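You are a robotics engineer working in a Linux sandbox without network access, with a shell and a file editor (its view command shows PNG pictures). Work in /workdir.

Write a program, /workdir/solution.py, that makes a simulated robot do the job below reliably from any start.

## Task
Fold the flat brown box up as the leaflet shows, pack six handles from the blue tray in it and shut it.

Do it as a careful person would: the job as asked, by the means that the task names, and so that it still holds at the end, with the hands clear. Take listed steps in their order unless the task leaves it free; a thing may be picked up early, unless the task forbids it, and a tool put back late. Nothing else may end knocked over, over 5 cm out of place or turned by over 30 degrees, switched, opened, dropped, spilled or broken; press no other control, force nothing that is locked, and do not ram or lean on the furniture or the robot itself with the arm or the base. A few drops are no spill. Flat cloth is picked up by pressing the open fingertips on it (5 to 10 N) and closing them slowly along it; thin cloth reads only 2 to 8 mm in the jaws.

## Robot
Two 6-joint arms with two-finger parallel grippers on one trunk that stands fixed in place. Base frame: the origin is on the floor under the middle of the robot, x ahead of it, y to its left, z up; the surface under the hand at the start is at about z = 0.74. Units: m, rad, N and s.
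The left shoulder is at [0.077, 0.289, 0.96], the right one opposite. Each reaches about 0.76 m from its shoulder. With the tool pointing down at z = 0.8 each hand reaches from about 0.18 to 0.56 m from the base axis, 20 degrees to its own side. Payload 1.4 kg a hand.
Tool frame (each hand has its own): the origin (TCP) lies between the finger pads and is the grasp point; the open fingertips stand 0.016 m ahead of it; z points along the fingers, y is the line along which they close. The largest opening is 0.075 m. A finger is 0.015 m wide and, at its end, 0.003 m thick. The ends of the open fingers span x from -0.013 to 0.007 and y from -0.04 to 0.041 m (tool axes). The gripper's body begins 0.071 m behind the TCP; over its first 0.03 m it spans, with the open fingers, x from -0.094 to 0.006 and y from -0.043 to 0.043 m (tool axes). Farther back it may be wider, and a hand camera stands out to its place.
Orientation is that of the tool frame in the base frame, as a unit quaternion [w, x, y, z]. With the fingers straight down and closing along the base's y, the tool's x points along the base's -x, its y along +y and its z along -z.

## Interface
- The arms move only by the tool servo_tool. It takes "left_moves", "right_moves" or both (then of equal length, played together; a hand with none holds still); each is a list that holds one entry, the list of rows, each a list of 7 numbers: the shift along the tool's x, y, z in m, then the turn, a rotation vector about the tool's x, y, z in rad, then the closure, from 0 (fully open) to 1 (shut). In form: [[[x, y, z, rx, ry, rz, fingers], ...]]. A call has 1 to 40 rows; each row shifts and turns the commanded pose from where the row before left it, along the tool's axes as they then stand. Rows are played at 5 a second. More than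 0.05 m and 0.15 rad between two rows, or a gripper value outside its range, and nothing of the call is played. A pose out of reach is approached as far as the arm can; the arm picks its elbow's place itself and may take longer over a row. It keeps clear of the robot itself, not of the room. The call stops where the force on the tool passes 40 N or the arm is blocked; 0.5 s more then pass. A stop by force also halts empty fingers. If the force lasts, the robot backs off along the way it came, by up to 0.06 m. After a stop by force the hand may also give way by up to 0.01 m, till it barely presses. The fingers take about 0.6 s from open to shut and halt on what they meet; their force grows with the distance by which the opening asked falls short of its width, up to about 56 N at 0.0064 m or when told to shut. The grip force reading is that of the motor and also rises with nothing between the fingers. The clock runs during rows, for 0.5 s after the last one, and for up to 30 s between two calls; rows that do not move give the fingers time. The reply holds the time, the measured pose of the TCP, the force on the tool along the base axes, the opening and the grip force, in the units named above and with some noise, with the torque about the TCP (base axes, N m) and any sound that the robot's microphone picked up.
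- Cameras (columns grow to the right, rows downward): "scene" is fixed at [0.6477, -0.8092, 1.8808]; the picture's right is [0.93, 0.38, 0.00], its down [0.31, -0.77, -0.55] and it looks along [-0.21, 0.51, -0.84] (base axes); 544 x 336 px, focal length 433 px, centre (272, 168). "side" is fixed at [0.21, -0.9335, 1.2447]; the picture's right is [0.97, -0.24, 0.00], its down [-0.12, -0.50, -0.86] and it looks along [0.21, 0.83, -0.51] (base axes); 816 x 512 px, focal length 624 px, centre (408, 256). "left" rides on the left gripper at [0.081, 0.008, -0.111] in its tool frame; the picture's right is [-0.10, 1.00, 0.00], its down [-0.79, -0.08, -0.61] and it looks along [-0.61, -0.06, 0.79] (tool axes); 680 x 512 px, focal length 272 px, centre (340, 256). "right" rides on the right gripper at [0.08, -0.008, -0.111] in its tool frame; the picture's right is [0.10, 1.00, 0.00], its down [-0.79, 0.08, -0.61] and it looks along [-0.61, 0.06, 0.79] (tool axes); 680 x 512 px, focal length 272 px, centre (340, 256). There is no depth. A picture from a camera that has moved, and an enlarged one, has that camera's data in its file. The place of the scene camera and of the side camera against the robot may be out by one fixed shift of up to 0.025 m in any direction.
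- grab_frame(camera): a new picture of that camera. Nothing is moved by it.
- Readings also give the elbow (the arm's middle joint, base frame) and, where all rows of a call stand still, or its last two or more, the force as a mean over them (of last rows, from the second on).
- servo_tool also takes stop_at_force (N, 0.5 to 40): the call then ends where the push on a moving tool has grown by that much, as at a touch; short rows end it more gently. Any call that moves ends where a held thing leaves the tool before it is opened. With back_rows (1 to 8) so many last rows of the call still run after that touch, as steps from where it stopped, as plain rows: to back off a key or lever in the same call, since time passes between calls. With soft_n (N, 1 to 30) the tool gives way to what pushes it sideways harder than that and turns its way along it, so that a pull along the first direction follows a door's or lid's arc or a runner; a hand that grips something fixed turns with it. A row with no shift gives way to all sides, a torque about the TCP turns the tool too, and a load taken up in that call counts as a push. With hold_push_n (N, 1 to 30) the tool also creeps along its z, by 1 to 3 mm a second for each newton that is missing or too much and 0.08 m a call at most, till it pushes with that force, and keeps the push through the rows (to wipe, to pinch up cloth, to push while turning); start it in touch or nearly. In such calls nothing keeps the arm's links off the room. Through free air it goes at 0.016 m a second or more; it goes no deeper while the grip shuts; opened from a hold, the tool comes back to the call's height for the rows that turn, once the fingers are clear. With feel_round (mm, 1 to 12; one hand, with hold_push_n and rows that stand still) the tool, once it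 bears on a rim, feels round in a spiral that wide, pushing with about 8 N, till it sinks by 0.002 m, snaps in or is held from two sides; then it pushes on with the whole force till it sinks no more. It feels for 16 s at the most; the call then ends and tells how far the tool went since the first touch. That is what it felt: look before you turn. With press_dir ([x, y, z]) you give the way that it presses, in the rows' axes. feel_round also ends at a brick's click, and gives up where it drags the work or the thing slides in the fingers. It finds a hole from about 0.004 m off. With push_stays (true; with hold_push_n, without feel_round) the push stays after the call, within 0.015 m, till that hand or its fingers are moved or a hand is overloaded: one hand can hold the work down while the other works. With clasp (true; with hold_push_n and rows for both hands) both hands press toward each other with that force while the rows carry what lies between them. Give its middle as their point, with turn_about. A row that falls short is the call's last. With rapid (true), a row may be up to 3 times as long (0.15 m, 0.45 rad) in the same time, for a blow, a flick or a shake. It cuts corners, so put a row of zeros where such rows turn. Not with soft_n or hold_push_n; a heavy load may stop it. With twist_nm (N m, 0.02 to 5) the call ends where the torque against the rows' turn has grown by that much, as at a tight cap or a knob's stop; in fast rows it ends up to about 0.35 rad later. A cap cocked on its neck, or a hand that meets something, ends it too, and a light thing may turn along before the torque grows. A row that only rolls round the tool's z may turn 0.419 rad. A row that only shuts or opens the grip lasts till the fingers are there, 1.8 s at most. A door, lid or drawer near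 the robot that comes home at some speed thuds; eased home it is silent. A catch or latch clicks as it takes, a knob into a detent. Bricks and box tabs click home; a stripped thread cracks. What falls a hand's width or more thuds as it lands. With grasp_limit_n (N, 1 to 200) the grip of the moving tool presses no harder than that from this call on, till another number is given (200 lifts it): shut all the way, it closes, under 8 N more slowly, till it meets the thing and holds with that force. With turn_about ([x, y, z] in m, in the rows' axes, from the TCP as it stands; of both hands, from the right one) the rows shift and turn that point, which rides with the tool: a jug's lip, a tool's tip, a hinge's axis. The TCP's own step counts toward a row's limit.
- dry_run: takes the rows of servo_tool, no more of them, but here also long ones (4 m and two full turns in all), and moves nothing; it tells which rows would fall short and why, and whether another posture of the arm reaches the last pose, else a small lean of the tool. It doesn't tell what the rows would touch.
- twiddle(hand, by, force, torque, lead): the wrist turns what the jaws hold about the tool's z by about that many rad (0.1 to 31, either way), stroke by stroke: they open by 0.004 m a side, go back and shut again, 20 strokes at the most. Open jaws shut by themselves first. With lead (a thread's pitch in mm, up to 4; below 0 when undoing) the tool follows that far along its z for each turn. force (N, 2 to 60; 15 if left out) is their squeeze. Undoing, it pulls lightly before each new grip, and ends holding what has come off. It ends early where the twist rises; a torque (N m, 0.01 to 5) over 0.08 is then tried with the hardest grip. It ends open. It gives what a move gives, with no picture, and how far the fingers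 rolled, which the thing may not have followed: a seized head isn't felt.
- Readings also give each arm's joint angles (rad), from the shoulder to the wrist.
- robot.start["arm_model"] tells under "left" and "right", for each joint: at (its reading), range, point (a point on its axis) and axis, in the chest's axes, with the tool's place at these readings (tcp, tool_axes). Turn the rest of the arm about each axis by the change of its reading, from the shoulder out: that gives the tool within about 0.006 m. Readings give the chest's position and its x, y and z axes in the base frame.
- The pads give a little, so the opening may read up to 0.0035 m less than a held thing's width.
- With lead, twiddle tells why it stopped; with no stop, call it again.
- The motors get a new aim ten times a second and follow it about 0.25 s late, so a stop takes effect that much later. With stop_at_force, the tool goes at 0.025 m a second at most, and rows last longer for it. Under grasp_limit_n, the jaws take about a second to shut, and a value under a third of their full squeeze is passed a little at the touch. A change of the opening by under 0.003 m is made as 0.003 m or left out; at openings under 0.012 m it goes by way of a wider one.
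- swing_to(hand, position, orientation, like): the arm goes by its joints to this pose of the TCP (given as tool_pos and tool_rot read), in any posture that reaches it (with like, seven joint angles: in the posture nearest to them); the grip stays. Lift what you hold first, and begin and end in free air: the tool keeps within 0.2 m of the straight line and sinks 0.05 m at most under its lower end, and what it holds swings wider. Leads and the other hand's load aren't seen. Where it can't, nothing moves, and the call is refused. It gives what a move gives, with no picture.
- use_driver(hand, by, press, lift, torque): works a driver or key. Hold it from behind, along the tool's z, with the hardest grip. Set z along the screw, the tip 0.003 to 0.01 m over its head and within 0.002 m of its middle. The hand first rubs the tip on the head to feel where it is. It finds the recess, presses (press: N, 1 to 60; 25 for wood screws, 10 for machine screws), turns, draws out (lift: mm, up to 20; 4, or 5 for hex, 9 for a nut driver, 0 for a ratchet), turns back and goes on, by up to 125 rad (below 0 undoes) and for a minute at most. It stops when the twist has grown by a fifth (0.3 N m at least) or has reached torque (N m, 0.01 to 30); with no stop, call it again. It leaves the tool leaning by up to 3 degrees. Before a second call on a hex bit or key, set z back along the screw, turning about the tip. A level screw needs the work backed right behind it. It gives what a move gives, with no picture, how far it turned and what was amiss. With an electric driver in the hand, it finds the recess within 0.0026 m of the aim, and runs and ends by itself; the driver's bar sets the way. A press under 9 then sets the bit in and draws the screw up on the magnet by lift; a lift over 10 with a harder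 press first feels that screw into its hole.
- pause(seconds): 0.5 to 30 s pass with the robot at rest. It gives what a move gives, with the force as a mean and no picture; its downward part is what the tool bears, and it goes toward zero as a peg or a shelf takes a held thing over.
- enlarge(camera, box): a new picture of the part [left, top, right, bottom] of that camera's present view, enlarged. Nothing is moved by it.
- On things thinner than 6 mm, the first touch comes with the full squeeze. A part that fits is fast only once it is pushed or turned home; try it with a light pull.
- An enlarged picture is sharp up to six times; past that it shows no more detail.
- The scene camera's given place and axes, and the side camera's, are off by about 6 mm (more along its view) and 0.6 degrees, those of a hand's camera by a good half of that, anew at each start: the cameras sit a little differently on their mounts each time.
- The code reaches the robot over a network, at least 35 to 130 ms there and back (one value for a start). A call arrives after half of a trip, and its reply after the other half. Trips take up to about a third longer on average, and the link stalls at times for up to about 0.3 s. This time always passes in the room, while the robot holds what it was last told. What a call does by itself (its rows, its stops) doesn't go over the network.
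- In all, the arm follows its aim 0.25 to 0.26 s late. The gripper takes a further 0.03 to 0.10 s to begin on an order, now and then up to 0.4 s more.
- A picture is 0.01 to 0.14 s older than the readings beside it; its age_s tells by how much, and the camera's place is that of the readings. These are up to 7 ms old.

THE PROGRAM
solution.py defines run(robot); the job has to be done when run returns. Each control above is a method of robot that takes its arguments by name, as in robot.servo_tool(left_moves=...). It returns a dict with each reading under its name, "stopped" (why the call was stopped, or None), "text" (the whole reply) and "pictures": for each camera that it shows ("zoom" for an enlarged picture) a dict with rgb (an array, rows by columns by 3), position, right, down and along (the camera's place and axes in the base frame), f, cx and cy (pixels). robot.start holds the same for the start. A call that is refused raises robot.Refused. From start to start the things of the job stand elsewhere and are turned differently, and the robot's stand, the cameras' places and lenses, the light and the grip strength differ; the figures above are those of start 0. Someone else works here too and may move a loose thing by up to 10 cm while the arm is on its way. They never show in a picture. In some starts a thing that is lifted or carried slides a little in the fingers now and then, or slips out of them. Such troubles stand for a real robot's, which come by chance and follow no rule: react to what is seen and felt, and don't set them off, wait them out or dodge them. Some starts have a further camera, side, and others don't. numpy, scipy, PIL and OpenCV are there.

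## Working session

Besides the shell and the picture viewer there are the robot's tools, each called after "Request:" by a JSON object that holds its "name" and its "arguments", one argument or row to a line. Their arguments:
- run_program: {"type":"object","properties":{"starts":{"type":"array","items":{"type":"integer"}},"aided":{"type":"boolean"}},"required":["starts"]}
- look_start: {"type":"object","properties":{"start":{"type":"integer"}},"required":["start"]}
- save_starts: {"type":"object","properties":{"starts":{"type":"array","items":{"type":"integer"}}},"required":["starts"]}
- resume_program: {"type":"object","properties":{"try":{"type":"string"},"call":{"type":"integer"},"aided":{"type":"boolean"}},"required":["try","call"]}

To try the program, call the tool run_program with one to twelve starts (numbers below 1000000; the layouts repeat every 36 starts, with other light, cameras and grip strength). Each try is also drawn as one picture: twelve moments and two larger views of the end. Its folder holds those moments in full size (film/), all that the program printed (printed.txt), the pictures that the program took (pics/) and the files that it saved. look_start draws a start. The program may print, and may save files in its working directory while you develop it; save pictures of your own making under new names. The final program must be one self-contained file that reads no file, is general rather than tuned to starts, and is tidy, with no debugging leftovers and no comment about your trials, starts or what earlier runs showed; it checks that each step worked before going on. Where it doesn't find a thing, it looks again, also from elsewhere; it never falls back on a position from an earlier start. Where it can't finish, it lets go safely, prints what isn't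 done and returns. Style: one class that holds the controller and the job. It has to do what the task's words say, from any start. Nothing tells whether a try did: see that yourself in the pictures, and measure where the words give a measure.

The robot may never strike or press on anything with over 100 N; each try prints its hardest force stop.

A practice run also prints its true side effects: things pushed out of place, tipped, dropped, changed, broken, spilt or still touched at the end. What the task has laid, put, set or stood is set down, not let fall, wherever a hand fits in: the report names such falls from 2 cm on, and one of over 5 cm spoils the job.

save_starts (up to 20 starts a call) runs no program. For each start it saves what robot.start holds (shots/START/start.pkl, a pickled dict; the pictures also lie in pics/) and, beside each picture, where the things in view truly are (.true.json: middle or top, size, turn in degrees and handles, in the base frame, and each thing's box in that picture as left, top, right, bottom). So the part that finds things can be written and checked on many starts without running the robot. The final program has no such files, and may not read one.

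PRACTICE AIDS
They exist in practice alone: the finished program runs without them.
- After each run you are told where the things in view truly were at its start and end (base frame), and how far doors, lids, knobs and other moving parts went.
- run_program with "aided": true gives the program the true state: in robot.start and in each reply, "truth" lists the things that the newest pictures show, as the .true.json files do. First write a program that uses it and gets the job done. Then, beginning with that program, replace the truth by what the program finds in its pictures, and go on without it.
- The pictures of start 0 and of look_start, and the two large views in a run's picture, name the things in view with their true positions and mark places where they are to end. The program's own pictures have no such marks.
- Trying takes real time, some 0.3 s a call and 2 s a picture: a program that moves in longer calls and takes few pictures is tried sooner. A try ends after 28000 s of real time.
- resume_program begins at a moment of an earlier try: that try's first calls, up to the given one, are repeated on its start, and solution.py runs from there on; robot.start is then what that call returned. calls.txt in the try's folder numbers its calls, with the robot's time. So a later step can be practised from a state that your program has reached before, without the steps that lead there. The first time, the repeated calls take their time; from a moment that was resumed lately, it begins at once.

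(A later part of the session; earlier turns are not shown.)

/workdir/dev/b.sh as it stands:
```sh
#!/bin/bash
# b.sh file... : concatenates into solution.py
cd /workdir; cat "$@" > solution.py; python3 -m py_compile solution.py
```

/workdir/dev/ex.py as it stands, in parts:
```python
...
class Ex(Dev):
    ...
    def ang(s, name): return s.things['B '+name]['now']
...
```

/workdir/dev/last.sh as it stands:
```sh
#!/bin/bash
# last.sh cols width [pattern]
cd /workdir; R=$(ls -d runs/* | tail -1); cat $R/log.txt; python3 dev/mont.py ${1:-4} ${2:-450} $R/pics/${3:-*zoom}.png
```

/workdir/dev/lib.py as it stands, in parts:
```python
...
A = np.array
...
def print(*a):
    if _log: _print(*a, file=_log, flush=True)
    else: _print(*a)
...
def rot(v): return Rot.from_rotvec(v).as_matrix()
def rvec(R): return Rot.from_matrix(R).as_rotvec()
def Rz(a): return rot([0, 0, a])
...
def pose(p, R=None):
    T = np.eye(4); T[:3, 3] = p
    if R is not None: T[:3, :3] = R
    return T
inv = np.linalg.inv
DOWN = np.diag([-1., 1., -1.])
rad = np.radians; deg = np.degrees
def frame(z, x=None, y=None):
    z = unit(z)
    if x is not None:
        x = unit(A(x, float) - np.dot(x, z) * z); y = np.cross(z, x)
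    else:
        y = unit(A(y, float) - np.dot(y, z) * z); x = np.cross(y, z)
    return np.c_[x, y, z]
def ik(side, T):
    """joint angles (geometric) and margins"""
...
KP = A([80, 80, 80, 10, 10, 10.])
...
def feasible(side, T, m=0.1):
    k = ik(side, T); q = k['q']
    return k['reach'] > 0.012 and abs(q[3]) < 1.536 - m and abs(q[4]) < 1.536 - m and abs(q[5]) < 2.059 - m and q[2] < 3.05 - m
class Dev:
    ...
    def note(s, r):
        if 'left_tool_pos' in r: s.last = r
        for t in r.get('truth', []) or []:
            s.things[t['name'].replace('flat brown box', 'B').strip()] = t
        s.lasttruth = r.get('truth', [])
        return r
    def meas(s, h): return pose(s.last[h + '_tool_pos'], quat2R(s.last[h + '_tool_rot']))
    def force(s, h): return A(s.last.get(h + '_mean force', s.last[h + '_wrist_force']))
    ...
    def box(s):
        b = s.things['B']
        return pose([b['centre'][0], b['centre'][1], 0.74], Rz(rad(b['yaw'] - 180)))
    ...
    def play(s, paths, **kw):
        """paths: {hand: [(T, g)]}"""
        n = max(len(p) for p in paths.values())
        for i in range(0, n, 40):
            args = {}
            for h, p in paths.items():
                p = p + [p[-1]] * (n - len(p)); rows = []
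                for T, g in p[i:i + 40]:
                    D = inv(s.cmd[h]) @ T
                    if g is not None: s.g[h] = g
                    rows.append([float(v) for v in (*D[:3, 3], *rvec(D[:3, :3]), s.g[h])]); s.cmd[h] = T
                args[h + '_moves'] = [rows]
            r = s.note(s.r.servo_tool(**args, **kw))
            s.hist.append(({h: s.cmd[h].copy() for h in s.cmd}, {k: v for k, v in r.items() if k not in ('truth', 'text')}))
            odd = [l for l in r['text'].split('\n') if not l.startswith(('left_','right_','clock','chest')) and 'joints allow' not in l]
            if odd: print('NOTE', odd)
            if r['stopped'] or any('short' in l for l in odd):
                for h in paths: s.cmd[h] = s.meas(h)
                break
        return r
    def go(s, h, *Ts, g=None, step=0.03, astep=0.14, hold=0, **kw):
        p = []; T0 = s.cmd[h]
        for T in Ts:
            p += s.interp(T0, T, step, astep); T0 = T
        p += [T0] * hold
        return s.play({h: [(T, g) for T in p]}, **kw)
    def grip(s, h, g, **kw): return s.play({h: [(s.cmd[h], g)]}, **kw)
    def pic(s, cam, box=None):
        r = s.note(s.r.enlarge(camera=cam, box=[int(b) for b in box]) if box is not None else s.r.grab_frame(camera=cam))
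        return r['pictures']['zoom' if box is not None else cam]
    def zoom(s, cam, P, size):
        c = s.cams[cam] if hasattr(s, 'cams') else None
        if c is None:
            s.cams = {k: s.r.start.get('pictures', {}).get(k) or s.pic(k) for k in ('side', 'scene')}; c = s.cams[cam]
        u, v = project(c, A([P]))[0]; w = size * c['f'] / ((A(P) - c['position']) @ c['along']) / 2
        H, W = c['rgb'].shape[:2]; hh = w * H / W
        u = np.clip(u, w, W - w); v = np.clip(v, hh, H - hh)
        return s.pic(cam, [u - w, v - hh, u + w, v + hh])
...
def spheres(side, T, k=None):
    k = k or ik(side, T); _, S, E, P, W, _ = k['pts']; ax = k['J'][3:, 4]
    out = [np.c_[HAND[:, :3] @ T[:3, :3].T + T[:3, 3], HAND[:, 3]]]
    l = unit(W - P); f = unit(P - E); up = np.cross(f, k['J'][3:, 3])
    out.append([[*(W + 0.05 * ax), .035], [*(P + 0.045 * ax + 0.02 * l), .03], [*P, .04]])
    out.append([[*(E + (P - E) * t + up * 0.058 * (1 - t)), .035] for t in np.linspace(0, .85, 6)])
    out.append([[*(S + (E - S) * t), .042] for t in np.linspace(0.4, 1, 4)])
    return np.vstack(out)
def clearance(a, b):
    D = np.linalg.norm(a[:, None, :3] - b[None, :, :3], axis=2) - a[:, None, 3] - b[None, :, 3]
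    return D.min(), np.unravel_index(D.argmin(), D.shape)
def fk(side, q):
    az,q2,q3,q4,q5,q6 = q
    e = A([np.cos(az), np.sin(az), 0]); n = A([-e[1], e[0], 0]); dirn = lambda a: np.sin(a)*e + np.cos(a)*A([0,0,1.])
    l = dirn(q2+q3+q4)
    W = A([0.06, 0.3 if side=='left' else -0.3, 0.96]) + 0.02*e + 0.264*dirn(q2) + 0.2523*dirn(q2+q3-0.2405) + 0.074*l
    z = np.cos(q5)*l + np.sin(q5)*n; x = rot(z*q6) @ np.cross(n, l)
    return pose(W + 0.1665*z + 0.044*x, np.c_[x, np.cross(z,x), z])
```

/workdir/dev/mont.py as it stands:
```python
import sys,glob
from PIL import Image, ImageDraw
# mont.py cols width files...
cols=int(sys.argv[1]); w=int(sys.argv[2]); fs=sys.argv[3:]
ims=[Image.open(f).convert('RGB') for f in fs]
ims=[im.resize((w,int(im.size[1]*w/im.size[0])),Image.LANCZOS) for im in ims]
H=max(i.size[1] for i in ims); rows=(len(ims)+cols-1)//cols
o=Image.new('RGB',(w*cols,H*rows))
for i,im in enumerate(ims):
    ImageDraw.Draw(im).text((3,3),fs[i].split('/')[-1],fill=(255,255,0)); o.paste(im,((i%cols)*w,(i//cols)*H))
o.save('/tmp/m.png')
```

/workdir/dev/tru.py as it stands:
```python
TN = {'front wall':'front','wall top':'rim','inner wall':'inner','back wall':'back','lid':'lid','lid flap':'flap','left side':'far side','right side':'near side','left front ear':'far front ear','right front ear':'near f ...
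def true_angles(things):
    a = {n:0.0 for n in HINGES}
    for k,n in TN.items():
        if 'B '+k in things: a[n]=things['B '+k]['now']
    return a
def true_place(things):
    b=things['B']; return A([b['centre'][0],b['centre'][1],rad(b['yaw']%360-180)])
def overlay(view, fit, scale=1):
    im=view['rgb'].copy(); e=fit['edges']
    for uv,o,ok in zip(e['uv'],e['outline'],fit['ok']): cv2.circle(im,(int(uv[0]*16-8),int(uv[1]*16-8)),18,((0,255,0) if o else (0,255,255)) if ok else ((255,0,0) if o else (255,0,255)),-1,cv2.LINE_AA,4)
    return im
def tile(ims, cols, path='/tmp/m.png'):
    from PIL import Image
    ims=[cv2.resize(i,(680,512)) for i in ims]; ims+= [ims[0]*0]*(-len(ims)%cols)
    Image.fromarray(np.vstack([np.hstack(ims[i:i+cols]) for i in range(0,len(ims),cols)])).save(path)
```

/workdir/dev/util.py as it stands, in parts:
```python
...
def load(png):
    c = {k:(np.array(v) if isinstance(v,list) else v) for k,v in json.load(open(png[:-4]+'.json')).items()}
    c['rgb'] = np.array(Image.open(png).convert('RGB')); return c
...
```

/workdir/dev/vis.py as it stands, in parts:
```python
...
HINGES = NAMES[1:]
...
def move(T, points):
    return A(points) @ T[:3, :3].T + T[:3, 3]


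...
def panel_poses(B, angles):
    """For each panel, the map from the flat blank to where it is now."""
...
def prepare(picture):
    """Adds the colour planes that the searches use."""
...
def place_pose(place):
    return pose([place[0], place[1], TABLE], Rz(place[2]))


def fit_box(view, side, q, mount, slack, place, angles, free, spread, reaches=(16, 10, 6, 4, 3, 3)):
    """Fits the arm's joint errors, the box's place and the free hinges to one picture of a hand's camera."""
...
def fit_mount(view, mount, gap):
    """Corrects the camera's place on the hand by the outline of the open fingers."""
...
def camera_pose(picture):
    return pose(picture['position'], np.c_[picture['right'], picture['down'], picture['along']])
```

View /tmp/m.png

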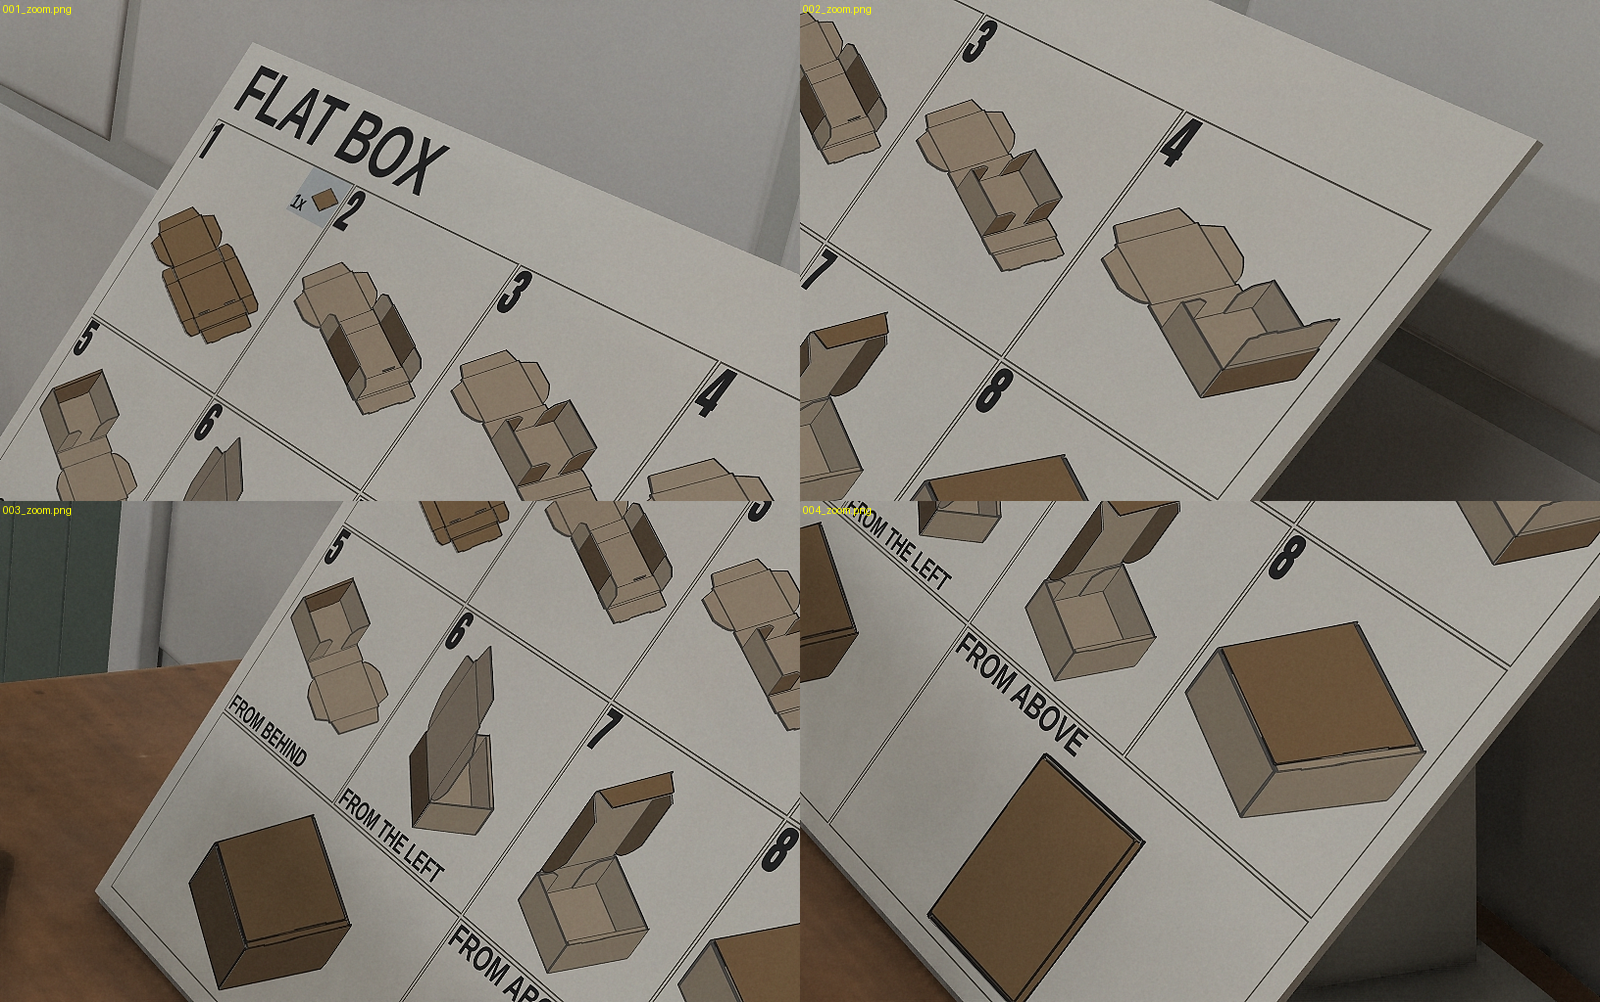

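```bash
cd /workdir/dev; python3 - <<'E'
import json
L=json.load(open('layouts.json'))
print(type(L)); 
for k,v in (L.items() if isinstance(L,dict) else enumerate(L)): print(k, str(v)[:420])
E
cat ../start0/pics/000_right.json; cat util.py
```

```text
<class 'dict'>
0 [0.385, -0.231, 0.0]
1 [0.52, -0.174, -9.0]
2 [0.499, -0.175, -13.0]
3 [0.418, -0.295, 0.0]
4 [0.368, -0.062, -18.0]
5 [0.43, -0.17, 0.0]
6 [0.475, -0.174, 19.0]
7 [0.405, -0.168, 13.0]
8 [0.441, -0.203, -14.0]
9 [0.412, -0.144, -23.0]
10 [0.405, -0.232, -9.0]
11 [0.354, -0.103, 3.0]
12 [0.395, -0.096, 4.0]
13 [0.506, -0.15, -13.0]
14 [0.506, -0.101, -3.0]
15 [0.403, -0.123, 8.0]
16 [0.447, -0.228, -13.0]
17 [0.473, -0.205, 3.0]
18 [0.377, -0.239, 3.0]
19 [0.409, -0.238, 22.0]
{"position": [0.2278, -0.1378, 1.0633], "right": [-0.0954, 0.9954, 0.0065], "down": [0.7867, 0.0714, 0.6132], "along": [0.6099, 0.0637, -0.7899], "f": 272.2, "cx": 340.0, "cy": 256.0, "age_s": 0.035}import sys, json, glob, numpy as np, cv2
sys.path.insert(0,'/workdir/dev')
from lib import *
from PIL import Image
def load(png):
    c = {k:(np.array(v) if isinstance(v,list) else v) for k,v in json.load(open(png[:-4]+'.json')).items()}
    c['rgb'] = np.array(Image.open(png).convert('RGB')); return c
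def rect(c, B, u0,u1,v0,v1, ppm, z=0.0027):
    us = np.arange(u0,u1,1/ppm); vs=np.arange(v1,v0,-1/ppm)
    U,V = np.meshgrid(us,vs)
    P = np.stack([U,V,np.full_like(U,z)],-1) @ B[:3,:3].T + B[:3,3]
    uv = project(c,P).astype(np.float32)-0.5
    return cv2.remap(c['rgb'],uv[...,0],uv[...,1],cv2.INTER_CUBIC)
def grid(im,u0,u1,v0,v1,ppm,step=0.01):
    im=im.copy(); o=im.copy()
    for u in np.arange(np.ceil(u0/step)*step,u1,step):
        x=int(round((u-u0)*ppm)); cv2.line(o,(x,0),(x,im.shape[0]),(0,255,255),1)
        if round(u*1000)%20==0: cv2.putText(im,'%d'%round(u*1000),(x-10,12),0,0.4,(255,255,255),1)
    for v in np.arange(np.ceil(v0/step)*step,v1,step):
        y=int(round((v1-v)*ppm)); cv2.line(o,(0,y),(im.shape[1],y),(0,255,255),1)
        if round(v*1000)%20==0: cv2.putText(im,'%d'%round(v*1000),(0,y),0,0.4,(255,255,255),1)
    return cv2.addWeighted(im,0.8,o,0.2,0)
```

```bash
cd /workdir/dev; cat > rig.py <<'E'
TIP = pose([0,0,0.016])
def mm(*a): return A(a, float)/1000
def tipT(p, z=(0,0,-1), x=None, y=None): return pose(A(p,float)/1000, frame(z, x=x, y=y))
G = lambda w: float(np.clip(1-w/0.075,0,1))
class Rig(Dev):
    def __init__(s, robot):
        super().__init__(robot)
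        s.cache = '/workdir/dev/cache_%s.pkl' % os.getcwd().split('start')[-1]
        s.mount, s.slack = pickle.load(open(s.cache,'rb')) if os.path.exists(s.cache) else ({}, {h: np.zeros(6) for h in s.cmd})
        s.trim = {h: np.zeros(6) for h in s.cmd}
        s.park = {h: pose([0.28,y,0.95],DOWN) for h,y in (('left',0.25),('right',-0.35))}
        s.pic('scene'); s.pic('side'); s.upd(); s.ims=[]
    def upd(s): s.B = s.box(); s.ang = true_angles(s.things)
    def q(s, h): return ik(h, s.meas(h))['q']
    def look(s, h, free=None):
        c = s.pic(h); s.upd(); v = prepare(c)
        if h not in s.mount:
            s.mount[h], n = fit_mount(v, inv(s.meas(h)) @ camera_pose(c), s.last[h+'_finger_gap']); print('mount', h, n)
        free = HINGES if free is None else free
        f = fit_box(v, h, s.q(h), s.mount[h], s.slack[h], true_place(s.things), s.ang, free, np.r_[rad([.5,.5,.5,2,2,2]), .0005,.0005,.005, rad(np.full(len(free),1.))])
        s.slack[h] = f['slack']; s.B = place_pose(f['place']); print('look', h, 'share %.2f good %.0f'%(f['share'], f['good']), 'slack', np.round(deg(f['slack']),1))
        pickle.dump((s.mount, s.slack), open(s.cache,'wb'))
    def tip(s, h): return inv(s.B) @ fk(h, s.q(h)+s.slack[h]) @ TIP
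    def C(s, h, T, F=(0,0,0), at=None):
        """command for fingertip pose T (box frame), pushing with F at point at (box frame)"""
        W = s.B @ T @ inv(TIP); k = ik(h, W); F = s.B[:3,:3] @ A(F,float)
        p = move(s.B, T[:3,3] if at is None else at)
        return fk(h, k['q'] - s.slack[h] + s.trim[h] + k['J'].T @ np.r_[F, np.cross(p - W[:3,3], F)] / KP)
    def ok(s, h, T, m=0.1): return feasible(h, s.B @ T @ inv(TIP), m)
    def st(s, h, tag=''):
        b = s.things['B']; T = s.tip(h)
        print('%-8s'%tag, h[0], 't%.0f'%s.last['clock'], 'tip', np.round(T[:3,3]*1000,1), 'z', np.round(T[:3,2],2), 'F', np.round(s.B[:3,:3].T@s.force(h)), 'gap %.1f g %.0f'%(s.last[h+'_finger_gap']*1000, s.last[h+'_grasp_force']), 'box', b['centre'], b['yaw'], b['tilt'], ' '.join('%s=%.0f'%(''.join(w[0] for w in k.split()) if ' ' in k else k,v) for k,v in true_angles(s.things).items() if abs(v)>1.5))
    def see(s, P=(0,0,20), size=0.3, cam='side'): return s.zoom(cam, move(s.B, A(P)/1000), size)
    def qpath(s, h, T, T0=None):
        T0 = s.cmd[h] if T0 is None else T0
        q0, q1 = ik(h, T0)['q'], ik(h, T)['q']
        if not feasible(h,T,0.03): print('INFEASIBLE', h, q1, ik(h,T)['reach'])
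        n = 1
        while True:
            P = [fk(h, q0+(q1-q0)*k/n) for k in range(n+1)]
            z0,z1 = T0[2,3],T[2,3]
            for k,p in enumerate(P): p[2,3] = max(p[2,3], z0+(z1-z0)*k/n)
            P[-1] = T
            if all(np.linalg.norm((inv(a)@b)[:3,3])<0.045 and np.linalg.norm(rvec((inv(a)@b)[:3,:3]))<0.145 for a,b in zip(P,P[1:])): return P[1:]
            n += 1
    def travel(s, h, T, g=None, hold=1):
        return s.go(h, *s.qpath(h,T), g=g, step=0.049, astep=0.149, hold=hold)
    def wait(s, t): s.note(s.r.pause(seconds=t))
    def err(s, h, T):
        e = deg(s.q(h) + s.slack[h] - ik(h, s.B@T@inv(TIP))['q']); print('   err', h[0], 'mm', np.round((s.tip(h)-T)[:3,3]*1000,1), 'dq', np.round(e,2))
    def clear(s):
        return round(clearance(spheres('left', s.meas('left')), spheres('right', s.meas('right')))[0]*1000)
    def dump(s): pickle.dump(s.hist, open('hist.pkl','wb'))
def up(T, dz): return pose([0,0,dz/1000]) @ T
E
cat > f1.py <<'E'
def run(robot):
    d = Rig(robot); h='right'
    d.travel(h, d.C(h, tipT([-60,0,90], x=[0,-1,0])), g=0, hold=2); d.look(h)
    T = tipT([-40,130,70], z=[0.1,-0.3,-1], x=[0,1,0])
    d.travel(h, d.park[h]); d.travel('left', d.C('left', T), g=0, hold=2); d.look('left'); d.err('left', T)
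    d.travel('left', d.park['left'])
    # V squeeze on the near side
    H = pose(mm(-86.5,0,0), Rz(np.pi))
    def P(x, w, roll, z=2.8):
        r = rad(roll); e = A([np.cos(r),0,np.sin(r)]); R = rot([0,-r,0]) @ frame([0,0,-1], x=[0,1,0])
        return H @ pose((A([x,0,z]) + e*w/2)/1000, R), move(H, mm(x,0,z))
    def C(x, w, roll, z=2.8, F=0):
        T, at = P(x,w,roll,z); return d.C(h, T, [0,0,-F], at)
    x=-52
    d.travel(h, C(x,75,15,70), g=0); d.err(h, P(x,75,15,70)[0])
    d.go(h, C(x,75,15,15), hold=1); d.err(h, P(x,75,15,15)[0]); d.st(h,'low'); d.see((-80,0,20))
    d.go(h, C(x,75,15,4), C(x,75,15,F=20), step=0.015, hold=1); d.st(h,'press')
    for w,r in ((60,22),(50,28),(40,30),(32,30),(26,30)):
        d.go(h, C(x,w,r,F=20), g=G(w/1000), hold=2, grasp_limit_n=30); d.see((-80,0,20)); d.st(h,'w%d'%w)
    d.wait(5); d.st(h,'held')
    d.go(h, C(x,50,28,F=20), g=G(.05)); d.go(h, C(x,75,20,F=15), g=0, hold=1); d.go(h, C(x,75,20,6), C(x,75,20,80)); d.see((-80,0,20)); d.st(h,'away'); d.dump()
E
cd ..; dev/b.sh dev/lib.py dev/vis.py dev/tru.py dev/rig.py dev/f1.py
```

```text
(no output)
```

Request:
{"name": "resume_program", "arguments": {
  "try": "017_start12",
  "call": 65,
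  "aided": true
}}

```text
start 12: the program ran to its end; ended at 147 s after 29 calls; force stops 0; side effects: none; picture: runs/019_start12/film.png
truly, at the start (base frame, m): flat brown box middle [0.395, -0.096, 0.741], turned -176.0 degrees; handle middle [0.409, 0.228, 0.757], turned -89.0 degrees; flat brown box inside top [0.395, -0.097, 0.743], turned -176.0 degrees; handle middle [0.579, 0.219, 0.757], turned -85.0 degrees; handle middle [0.405, 0.156, 0.757], turned -99.0 degrees; handle middle [0.49, 0.152, 0.757], turned -88.0 degrees; handle middle [0.494, 0.224, 0.757], turned -96.0 degrees; handle middle [0.575, 0.147, 0.757], turned -95.0 degrees; flat brown box right front ear middle [0.278, 0.0, 0.741], turned to -0.0 degrees (shut 90.0, open 0.0); flat brown box right side middle [0.284, -0.103, 0.741], turned to 0.0 degrees (shut 90.0, open 0.0); flat brown box front wall middle [0.388, 0.005, 0.741], turned to -0.0 degrees (shut 90.0, open 0.0); flat brown box wall top middle [0.386, 0.032, 0.741], turned to -0.0 degrees (shut 90.0, open 0.0); flat brown box inner wall middle [0.385, 0.059, 0.741], turned to 0.0 degrees (shut 90.0, open 0.0); blue tray middle [0.492, 0.187, 0.746], turned -93.0 degrees; flat brown box right back ear middle [0.291, -0.203, 0.741], turned to 0.0 degrees (shut 90.0, open 0.0); flat brown box back wall middle [0.401, -0.196, 0.741], turned to -0.0 degrees (shut 90.0, open 0.0)
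truly, at the end (base frame, m): flat brown box middle [0.412, -0.102, 0.741], turned 179.0 degrees; handle middle [0.409, 0.228, 0.757], turned -89.0 degrees; flat brown box inside top [0.412, -0.104, 0.743], turned 179.0 degrees; handle middle [0.579, 0.219, 0.757], turned -85.0 degrees; handle middle [0.405, 0.156, 0.757], turned -99.0 degrees; handle middle [0.49, 0.152, 0.757], turned -88.0 degrees; handle middle [0.494, 0.224, 0.757], turned -96.0 degrees; handle middle [0.575, 0.147, 0.757], turned -95.0 degrees; flat brown box right side middle [0.323, -0.101, 0.765], turned to 83.0 degrees (shut 90.0, open 0.0); flat brown box right front ear middle [0.324, 0.002, 0.765], turned to 0.9 degrees (shut 90.0, open 0.0); flat brown box right back ear middle [0.322, -0.201, 0.765], turned to 0.9 degrees (shut 90.0, open 0.0); flat brown box front wall middle [0.413, -0.001, 0.742], turned to 0.1 degrees (shut 90.0, open 0.0); flat brown box back wall middle [0.411, -0.203, 0.741], turned to 0.0 degrees (shut 90.0, open 0.0); flat brown box left side middle [0.501, -0.103, 0.766], turned to 84.1 degrees (shut 90.0, open 0.0); flat brown box wall top middle [0.414, 0.026, 0.742], turned to -0.1 degrees (shut 90.0, open 0.0); flat brown box inner wall middle [0.414, 0.053, 0.742], turned to -0.0 degrees (shut 90.0, open 0.0)
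truly, parts that move: flat brown box right front ear turns from 90 (shut) to 0 (open) degrees: -0 at the start, -12.7 to 0.9 on the way, 0.9 at the end; flat brown box right side turns from 90 (shut) to 0 (open) degrees: 0 at the start, 0 to 140.6 on the way, 83 at the end; flat brown box front wall turns from 90 (shut) to 0 (open) degrees: -0 at the start, -0 to 0.3 on the way, 0.1 at the end; flat brown box wall top turns from 90 (shut) to 0 (open) degrees: -0 at the start, -0.1 to -0 on the way, -0.1 at the end; flat brown box inner wall turns from 90 (shut) to 0 (open) degrees: 0 at the start, 0 to 0 on the way, -0 at the end; flat brown box right back ear turns from 90 (shut) to 0 (open) degrees: 0 at the start, -12.7 to 0.9 on the way, 0.9 at the end; flat brown box back wall turns from 90 (shut) to 0 (open) degrees: -0 at the start, -0 to 0.1 on the way, 0 at the end; flat brown box left side turns from 90 (shut) to 0 (open) degrees: 84.2 at the start, 84.1 to 84.2 on the way, 84.1 at the end
```

```bash
cd /workdir; dev/last.sh 4 450
```

```text
NOTE ['stops so far: 1, the hardest at 40 N']
mount right 69
look right share 0.93 good 115 slack [ 0.1 -0.   0.1 -0.1  0.1 -0.9]
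NOTE ['stops so far: 1, the hardest at 40 N']
NOTE ['stops so far: 1, the hardest at 40 N']
mount left 70
look left share 0.97 good 149 slack [ 0.   0.2  0.2 -0.2  1.1  1.3]
   err l mm [ 2.7  3.2 -2.3] dq [-0.01  0.26  0.21 -0.31  1.15  1.18]
NOTE ['stops so far: 1, the hardest at 40 N']
NOTE ['stops so far: 1, the hardest at 40 N']
   err r mm [1.4 1.8 2.9] dq [ 0.07  0.03 -0.83  0.56 -0.02  0.37]
NOTE ['stops so far: 1, the hardest at 40 N']
   err r mm [1.9 2.5 6.1] dq [ 0.11 -0.3  -1.1   1.16 -0.01  0.41]
low      r t127 tip [-68.9   2.5  30.8] z [-0.26  0.   -0.97] F [0. 0. 0.] gap 75.1 g 0 box [0.411, -0.101, 0.741] 179.0 0 fs=84 ffe=-7 ns=73
NOTE ['stops so far: 1, the hardest at 40 N']
press    r t130 tip [-71.    2.8  11.8] z [-0.27  0.01 -0.96] F [-0. -1. 19.] gap 74.5 g 0 box [0.412, -0.102, 0.741] 179.0 0 fs=84 ffe=-7 ns=74
NOTE ['stops so far: 1, the hardest at 40 N']
w60      r t131 tip [-62.9   2.9  13.4] z [-0.37 -0.   -0.93] F [-3. -0. 18.] gap 59.2 g 0 box [0.412, -0.101, 0.741] 179.0 0 fs=84 ffe=-7 ns=97
NOTE ['stops so far: 1, the hardest at 40 N']
w50      r t132 tip [-57.    2.7  14. ] z [-0.47 -0.   -0.88] F [-3. -1. 19.] gap 49.0 g 0 box [0.412, -0.101, 0.741] 179.0 0 fs=84 ffe=-7 ns=112
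NOTE ['stops so far: 1, the hardest at 40 N']
w40      r t134 tip [-52.7   2.7  12.6] z [-0.51 -0.   -0.86] F [-4. -1. 19.] gap 39.8 g 0 box [0.412, -0.101, 0.741] 179.0 0 fs=84 ffe=-7 ns=128
NOTE ['stops so far: 1, the hardest at 40 N']
w32      r t135 tip [-51.5   2.5  11.2] z [-0.51 -0.   -0.86] F [-1.  0. 18.] gap 32.0 g 3 box [0.412, -0.101, 0.741] 179.0 0 fs=84 ffe=-7 ns=139 nfe=-8 nbe=-8
NOTE ['stops so far: 1, the hardest at 40 N']
w26      r t137 tip [-54.6   2.1  10.2] z [-0.54 -0.   -0.84] F [-3. -0. 18.] gap 26.9 g 5 box [0.412, -0.101, 0.741] 179.0 0 fs=84 ffe=-7 ns=140 nfe=-12 nbe=-12
held     r t142 tip [-54.5   2.1  10.1] z [-0.54 -0.   -0.84] F [-2.  0. 18.] gap 26.5 g 4 box [0.412, -0.101, 0.741] 179.0 0 fs=84 ffe=-7 ns=141 nfe=-13 nbe=-13
NOTE ['stops so far: 1, the hardest at 40 N']
NOTE ['stops so far: 1, the hardest at 40 N']
NOTE ['stops so far: 1, the hardest at 40 N']
away     r t146 tip [-70.1   2.1  91.5] z [-0.35  0.   -0.94] F [ 1. -0. -1.] gap 74.8 g 0 box [0.412, -0.102, 0.741] 179.0 0 fs=84 ffe=-7 ns=83
```

View /tmp/m.png

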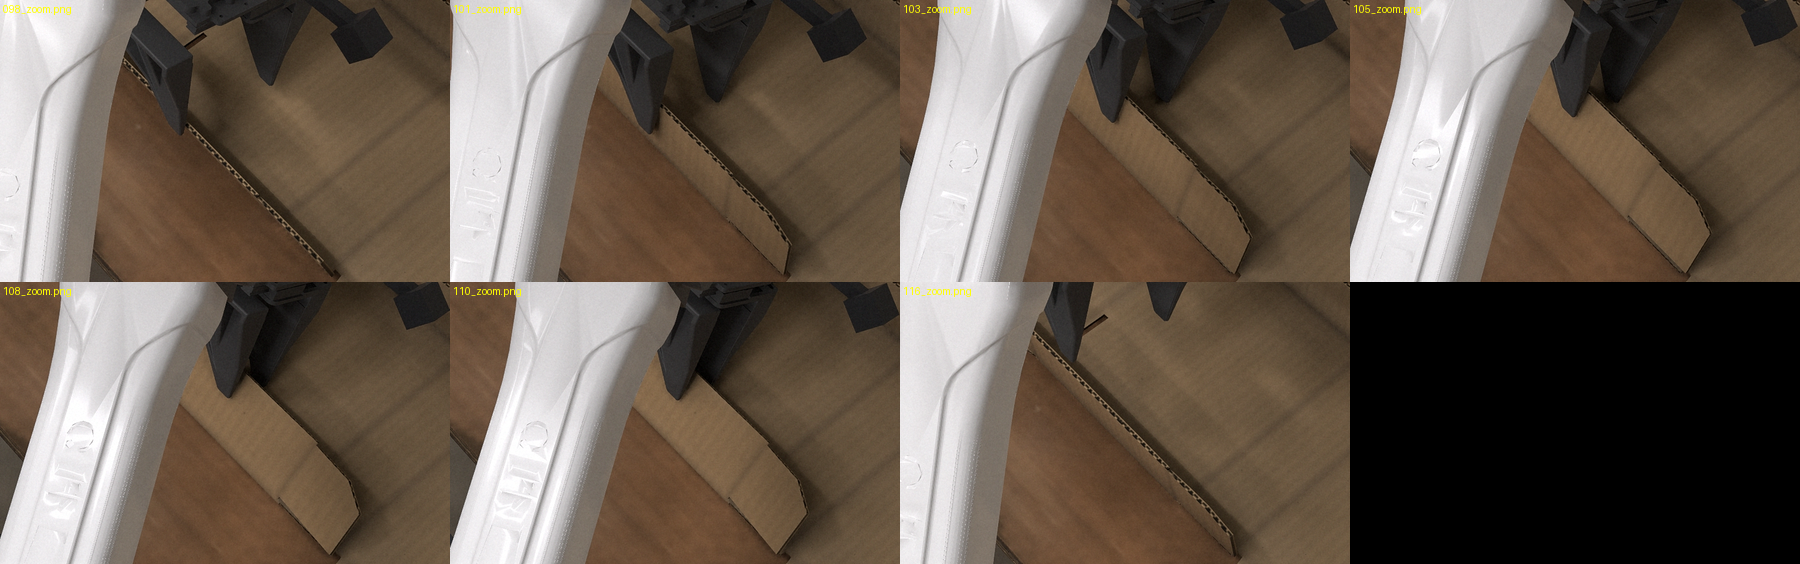

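```bash
cd /workdir; tail -3 runs/019_start12/calls.txt | cut -c1-200; sed -i "s/and 'joints allow' not in l\]/and 'joints allow' not in l and 'stops so far' not in l]/" dev/lib.py
cat > dev/f2.py <<'E'
def ear(d, k, e, P=12, top=155, r=38, z=22):
    h='right'; sn = ('far' if k>0 else 'near')+' side'; en = ('far' if k>0 else 'near')+(' front ear' if e>0 else ' back ear')
    d.upd(); sa = d.ang[sn]; a0 = d.ang[en]
    def T(th, sa=sa, dz=0, turn=0):
        M = panel_poses(np.eye(4), dict(d.ang, **{sn: sa, en: th}))[en]
        p = move(M, mm(k*(86.5+z+dz), e*(73.1+r), 1.4))
        return pose(p, Rz(rad(turn)) @ frame(M[:3,:3]@[-k,0,0], x=M[:3,:3]@[0,k*e,0]))
    turn = 0
    while not d.ok(h, T(a0, turn=turn)) and abs(turn)<40: turn += 5*k*e
    print('turn', turn, [d.ok(h,T(a)) for a in (0,30,60,90,120,top)])
    d.travel(h, d.C(h, T(a0, dz=55, turn=turn)), g=G(.035))
    d.go(h, d.C(h, T(a0, turn=turn)), hold=1); d.err(h, T(a0, turn=turn))
    d.grip(h, 1, grasp_limit_n=40); d.st(h,'pinch')
    for lo,hi in ((a0+abs(turn),45),(45,90),(90,125),(125,top)):
        d.go(h, *[d.C(h, T(a, 88), [0,0,-P]) for a in np.linspace(lo,hi,6)], hold=1); d.see((k*60,e*70,20),0.4); d.st(h,'%d'%hi)
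    d.wait(5); d.st(h,'held')
    d.go(h, *[d.C(h, T(a, 88), [0,0,-P]) for a in np.linspace(top,90,8)])
    d.go(h, d.C(h, T(90,88)), hold=1); d.grip(h, G(.025)); d.go(h, d.C(h, T(90,88,dz=55))); d.see((k*60,e*70,20),0.4); d.st(h,'away')
def run(robot):
    d = Rig(robot)
    ear(d,1,-1); ear(d,-1,1); d.dump()
E
dev/b.sh dev/lib.py dev/vis.py dev/tru.py dev/rig.py dev/f2.py
```

```text
92 144.9 s servo_tool
93 146.5 s servo_tool
94 146.6 s enlarge
```

Request:
{"name": "resume_program", "arguments": {
  "try": "019_start12",
  "call": 94,
  "aided": true
}}

```text
start 12: the program ran to its end; ended at 205 s after 38 calls; force stops 0; side effects: none; picture: runs/020_start12/film.png
truly, at the start (base frame, m): flat brown box middle [0.395, -0.096, 0.741], turned -176.0 degrees; handle middle [0.409, 0.228, 0.757], turned -89.0 degrees; flat brown box inside top [0.395, -0.097, 0.743], turned -176.0 degrees; handle middle [0.579, 0.219, 0.757], turned -85.0 degrees; handle middle [0.405, 0.156, 0.757], turned -99.0 degrees; handle middle [0.49, 0.152, 0.757], turned -88.0 degrees; handle middle [0.494, 0.224, 0.757], turned -96.0 degrees; handle middle [0.575, 0.147, 0.757], turned -95.0 degrees; flat brown box right front ear middle [0.278, 0.0, 0.741], turned to -0.0 degrees (shut 90.0, open 0.0); flat brown box right side middle [0.284, -0.103, 0.741], turned to 0.0 degrees (shut 90.0, open 0.0); flat brown box front wall middle [0.388, 0.005, 0.741], turned to -0.0 degrees (shut 90.0, open 0.0); flat brown box wall top middle [0.386, 0.032, 0.741], turned to -0.0 degrees (shut 90.0, open 0.0); flat brown box inner wall middle [0.385, 0.059, 0.741], turned to 0.0 degrees (shut 90.0, open 0.0); blue tray middle [0.492, 0.187, 0.746], turned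 -93.0 degrees; flat brown box right back ear middle [0.291, -0.203, 0.741], turned to 0.0 degrees (shut 90.0, open 0.0); flat brown box back wall middle [0.401, -0.196, 0.741], turned to -0.0 degrees (shut 90.0, open 0.0)
truly, at the end (base frame, m): flat brown box middle [0.423, -0.1, 0.742], turned 176.0 degrees; handle middle [0.409, 0.228, 0.757], turned -89.0 degrees; flat brown box inside top [0.423, -0.102, 0.743], turned 176.0 degrees; handle middle [0.579, 0.219, 0.757], turned -85.0 degrees; handle middle [0.405, 0.156, 0.757], turned -99.0 degrees; handle middle [0.49, 0.152, 0.757], turned -88.0 degrees; handle middle [0.494, 0.224, 0.757], turned -96.0 degrees; handle middle [0.575, 0.147, 0.757], turned -95.0 degrees; flat brown box right front ear middle [0.367, -0.023, 0.769], turned to 89.3 degrees (shut 90.0, open 0.0); flat brown box right side middle [0.334, -0.095, 0.766], turned to 83.3 degrees (shut 90.0, open 0.0); flat brown box front wall middle [0.429, 0.0, 0.742], turned to 0.5 degrees (shut 90.0, open 0.0); flat brown box wall top middle [0.431, 0.027, 0.742], turned to -0.1 degrees (shut 90.0, open 0.0); flat brown box inner wall middle [0.433, 0.054, 0.742], turned to -0.0 degrees (shut 90.0, open 0.0); flat brown box left front ear middle [0.521, -0.004, 0.765], turned to -6.6 degrees (shut 90.0, open 0.0); flat brown box left side middle [0.512, -0.106, 0.766], turned to 84.8 degrees (shut 90.0, open 0.0); flat brown box right back ear middle [0.328, -0.195, 0.765], turned to 0.9 degrees (shut 90.0, open 0.0)
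truly, parts that move: flat brown box right front ear turns from 90 (shut) to 0 (open) degrees: -0 at the start, -12.7 to 154 on the way, 89.3 at the end; flat brown box right side turns from 90 (shut) to 0 (open) degrees: 0 at the start, 0 to 140.6 on the way, 83.3 at the end; flat brown box front wall turns from 90 (shut) to 0 (open) degrees: -0 at the start, -0 to 0.5 on the way, 0.5 at the end; flat brown box wall top turns from 90 (shut) to 0 (open) degrees: -0 at the start, -0.1 to -0 on the way, -0.1 at the end; flat brown box inner wall turns from 90 (shut) to 0 (open) degrees: 0 at the start, 0 to 0 on the way, -0 at the end; flat brown box right back ear turns from 90 (shut) to 0 (open) degrees: 0 at the start, -12.7 to 0.9 on the way, 0.9 at the end; flat brown box back wall turns from 90 (shut) to 0 (open) degrees: -0 at the start, -0.1 to 0.9 on the way, 0.1 at the end; flat brown box left side turns from 90 (shut) to 0 (open) degrees: 84.2 at the start, 83.9 to 88.3 on the way, 84.8 at the end
```

```bash
cd /workdir; dev/last.sh 5 400
```

```text
turn 0 [np.True_, np.True_, np.True_, np.True_, np.True_, np.True_]
   err r mm [ 2.5 -0.9  7.5] dq [-0.07 -0.62 -0.62  0.82 -0.3  -0.13]
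pinch    r t152 tip [  89.8 -112.4   28.9] z [-0.1 -0.  -1. ] F [ 1.  0. -0.] gap 2.0 g 50 box [0.413, -0.101, 0.743] 179.0 1 fs=84 ns=83
45       r t155 tip [  60.3 -100.2   26. ] z [-0.04  0.01 -1.  ] F [ 1.  0. 12.] gap 2.0 g 50 box [0.414, -0.1, 0.742] 178.0 1 fs=88 fbe=43 ns=83
90       r t158 tip [ 48.6 -73.4  27.2] z [-0.04 -0.01 -1.  ] F [ 2.  1. 12.] gap 2.0 g 50 box [0.415, -0.099, 0.741] 178.0 0 fs=88 ffe=-7 fbe=87 ns=83
125      r t160 tip [ 55.3 -50.5  25.9] z [-0.04 -0.01 -1.  ] F [-0.  1. 12.] gap 2.0 g 50 box [0.415, -0.099, 0.741] 178.0 0 fs=88 ffe=-7 fbe=122 ns=83
155      r t163 tip [ 70.3 -37.2  25. ] z [-0.04 -0.01 -1.  ] F [-3.  1. 10.] gap 2.0 g 50 box [0.416, -0.098, 0.741] 177.0 0 fs=88 ffe=-7 fbe=150 ns=83
held     r t169 tip [ 70.4 -37.1  25. ] z [-0.04 -0.01 -1.  ] F [-2.  1. 11.] gap 2.0 g 50 box [0.416, -0.098, 0.741] 177.0 0 fs=88 ffe=-7 fbe=150 ns=83
away     r t175 tip [ 54.8 -72.3  82.4] z [-0.04 -0.   -1.  ] F [ 1.  1. -1.] gap 25.2 g 0 box [0.421, -0.097, 0.742] 177.0 0 fs=85 ffe=-7 fbe=87 ns=83
turn 0 [np.True_, np.True_, np.True_, np.True_, np.True_, np.True_]
   err r mm [2.5 1.2 5.5] dq [-0.02 -0.24 -0.9   0.98 -0.37 -0.18]
pinch    r t182 tip [-86.9 111.6  26.7] z [ 0.13 -0.   -0.99] F [ 0.  0. -0.] gap 2.0 g 48 box [0.423, -0.098, 0.742] 176.0 0 fs=85 ffe=-7 fbe=87 ns=82
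45       r t185 tip [-60.5 100.8  25.7] z [ 0.03 -0.   -1.  ] F [ 1.  3. 12.] gap 2.0 g 48 box [0.422, -0.098, 0.742] 176.0 0 fs=85 ffe=-7 fbe=87 ns=88 nfe=43
90       r t188 tip [-49.   74.5  25. ] z [ 0.03  0.   -1.  ] F [ 0.  2. 11.] gap 2.0 g 48 box [0.422, -0.098, 0.742] 176.0 0 fs=85 ffe=-7 fbe=87 ns=88 nfe=89
125      r t190 tip [-54.8  53.3  24.1] z [ 0.03  0.   -1.  ] F [ 1.  2. 11.] gap 2.0 g 48 box [0.422, -0.098, 0.742] 176.0 0 fs=85 ffe=-7 fbe=87 ns=89 nfe=124
155      r t192 tip [-69.1  40.5  22.9] z [ 0.04 -0.01 -1.  ] F [ 1.  3. 10.] gap 2.0 g 48 box [0.422, -0.098, 0.741] 176.0 0 fs=85 ffe=-7 fbe=87 ns=89 nfe=154
held     r t198 tip [-69.2  40.4  23. ] z [ 0.04 -0.01 -1.  ] F [ 1.  3. 10.] gap 2.0 g 49 box [0.422, -0.099, 0.741] 176.0 0 fs=85 ffe=-7 fbe=87 ns=88 nfe=154
away     r t205 tip [-49.7  73.   80.1] z [ 0.04 -0.01 -1.  ] F [ 2.  1. -1.] gap 25.2 g 0 box [0.423, -0.1, 0.742] 176.0 0 fs=85 ffe=-7 fbe=87 ns=83 nfe=89
```

View /tmp/m.png

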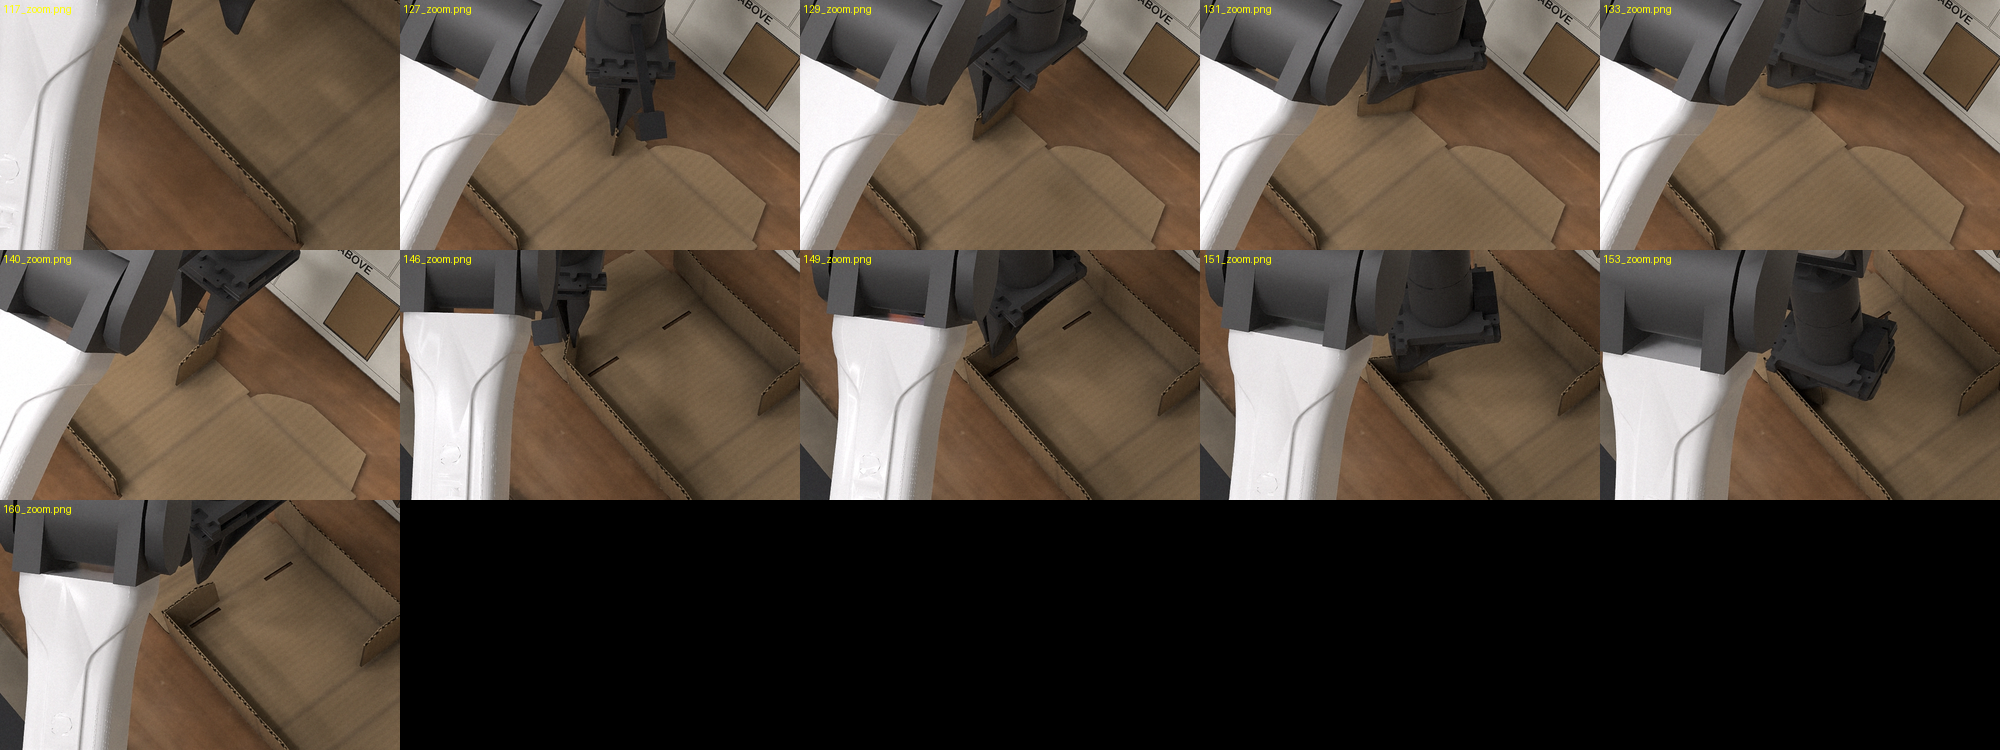

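```bash
cd /workdir; tail -1 runs/020_start12/calls.txt; python3 - <<'E'
s=open('dev/f2.py').read()
s=s[:s.index('def run')]
s=s.replace("""    for lo,hi in ((a0+abs(turn),45),(45,90),(90,125),(125,top)):
        d.go(h, *[d.C(h, T(a, 88), [0,0,-P]) for a in np.linspace(lo,hi,6)], hold=1); d.see((k*60,e*70,20),0.4); d.st(h,'%d'%hi)
""","""    d.go(h, *[d.C(h, T(a, 88), [0,0,-P]) for a in np.linspace(a0+abs(turn),top,22)])
""")
s+='''
class Flap:
    def __init__(s, d, H, L, sg, names, h='right'): s.d, s.H, s.L, s.sg, s.names, s.h = d, H, L, sg, names, h
    def P(s, a, w, roll, z=2.8):
        r = rad(roll); e = A([np.cos(r),0,np.sin(r)]); R = rot([0,-r,0]) @ frame([0,0,-1], x=[0,s.sg,0])
        return s.H @ pose((A([-a,0,z]) + e*w/2)/1000, R), move(s.H, mm(-a,0,z))
    def C(s, a, w, roll, z=2.8, F=0, Fi=0):
        T, at = s.P(a,w,roll,z); return s.d.C(s.h, T, s.H[:3,:3]@[-Fi,0,-F], at)
    def st(s, tag, see=False):
        d=s.d
        if see: d.see(s.H[:3,3]*1000+[0,0,20], 0.35)
        T = inv(s.H) @ d.tip(s.h); w = d.last[s.h+'_finger_gap']; e = T[:3,1]*np.sign(T[0,1])
        print('   inner', np.round((T[:3,3]-e*w/2)[[0,2]]*1000,1), 'outer', np.round((T[:3,3]+e*w/2)[[0,2]]*1000,1), 'roll %.0f'%deg(np.arcsin(e[2])), end='') if 0 else None
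        d.st(s.h, '%-6s in %s out %s roll %.0f'%(tag, np.round((T[:3,3]-e*w/2)[[0,2]]*1000), np.round((T[:3,3]+e*w/2)[[0,2]]*1000), deg(np.arcsin(e[2]))))
    def lift(s, a=18, roll=35, N=16, Pz=22, Fi=5, cycles=3):
        d,h,L,C = s.d,s.h,s.L,s.C; W=min(75,a+L+9)
        d.upd(); d.travel(h, C(a,W,-2,70), g=G(W/1000))
        d.go(h, C(a,W,-2,10), hold=1); s.st('low'); d.go(h, C(a,W,-2,3), C(a,W,-2,F=Pz), step=0.015, hold=1); s.st('press')
        for i in range(cycles):
            d.go(h, C(a,a+L-5,-2,F=Pz,Fi=Fi), g=G((a+6)/1000), hold=3, grasp_limit_n=N); s.st('shut', True)
            w = d.last[h+'_finger_gap']*1000
            if w < a+0.45*L: break
            d.go(h, *[C(a,w-4*r/roll,r,F=Pz,Fi=Fi) for r in np.linspace(0,roll,6)[1:]]); s.st('rolled'); d.wait(3); s.st('held', True)
            d.go(h, C(a,W,roll,F=Pz*.7), g=G(W/1000), hold=1); d.go(h, C(a,W,-2,F=Pz), hold=1); s.st('back')
'''
open('dev/prim.py','w').write(s)
E
cat > dev/f3.py <<'E'
def run(robot):
    d = Rig(robot); h='right'
    ear(d,-1,-1); ear(d,1,1)
    f = Flap(d, pose(mm(0,124.7,0), Rz(np.pi/2)), 52, 1, ['rim','inner'])
    print('calls', len(d.hist))
    f.lift(a=15); d.dump()
E
dev/b.sh dev/lib.py dev/vis.py dev/tru.py dev/rig.py dev/prim.py dev/f3.py
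```

```text
132 205.1 s enlarge
```

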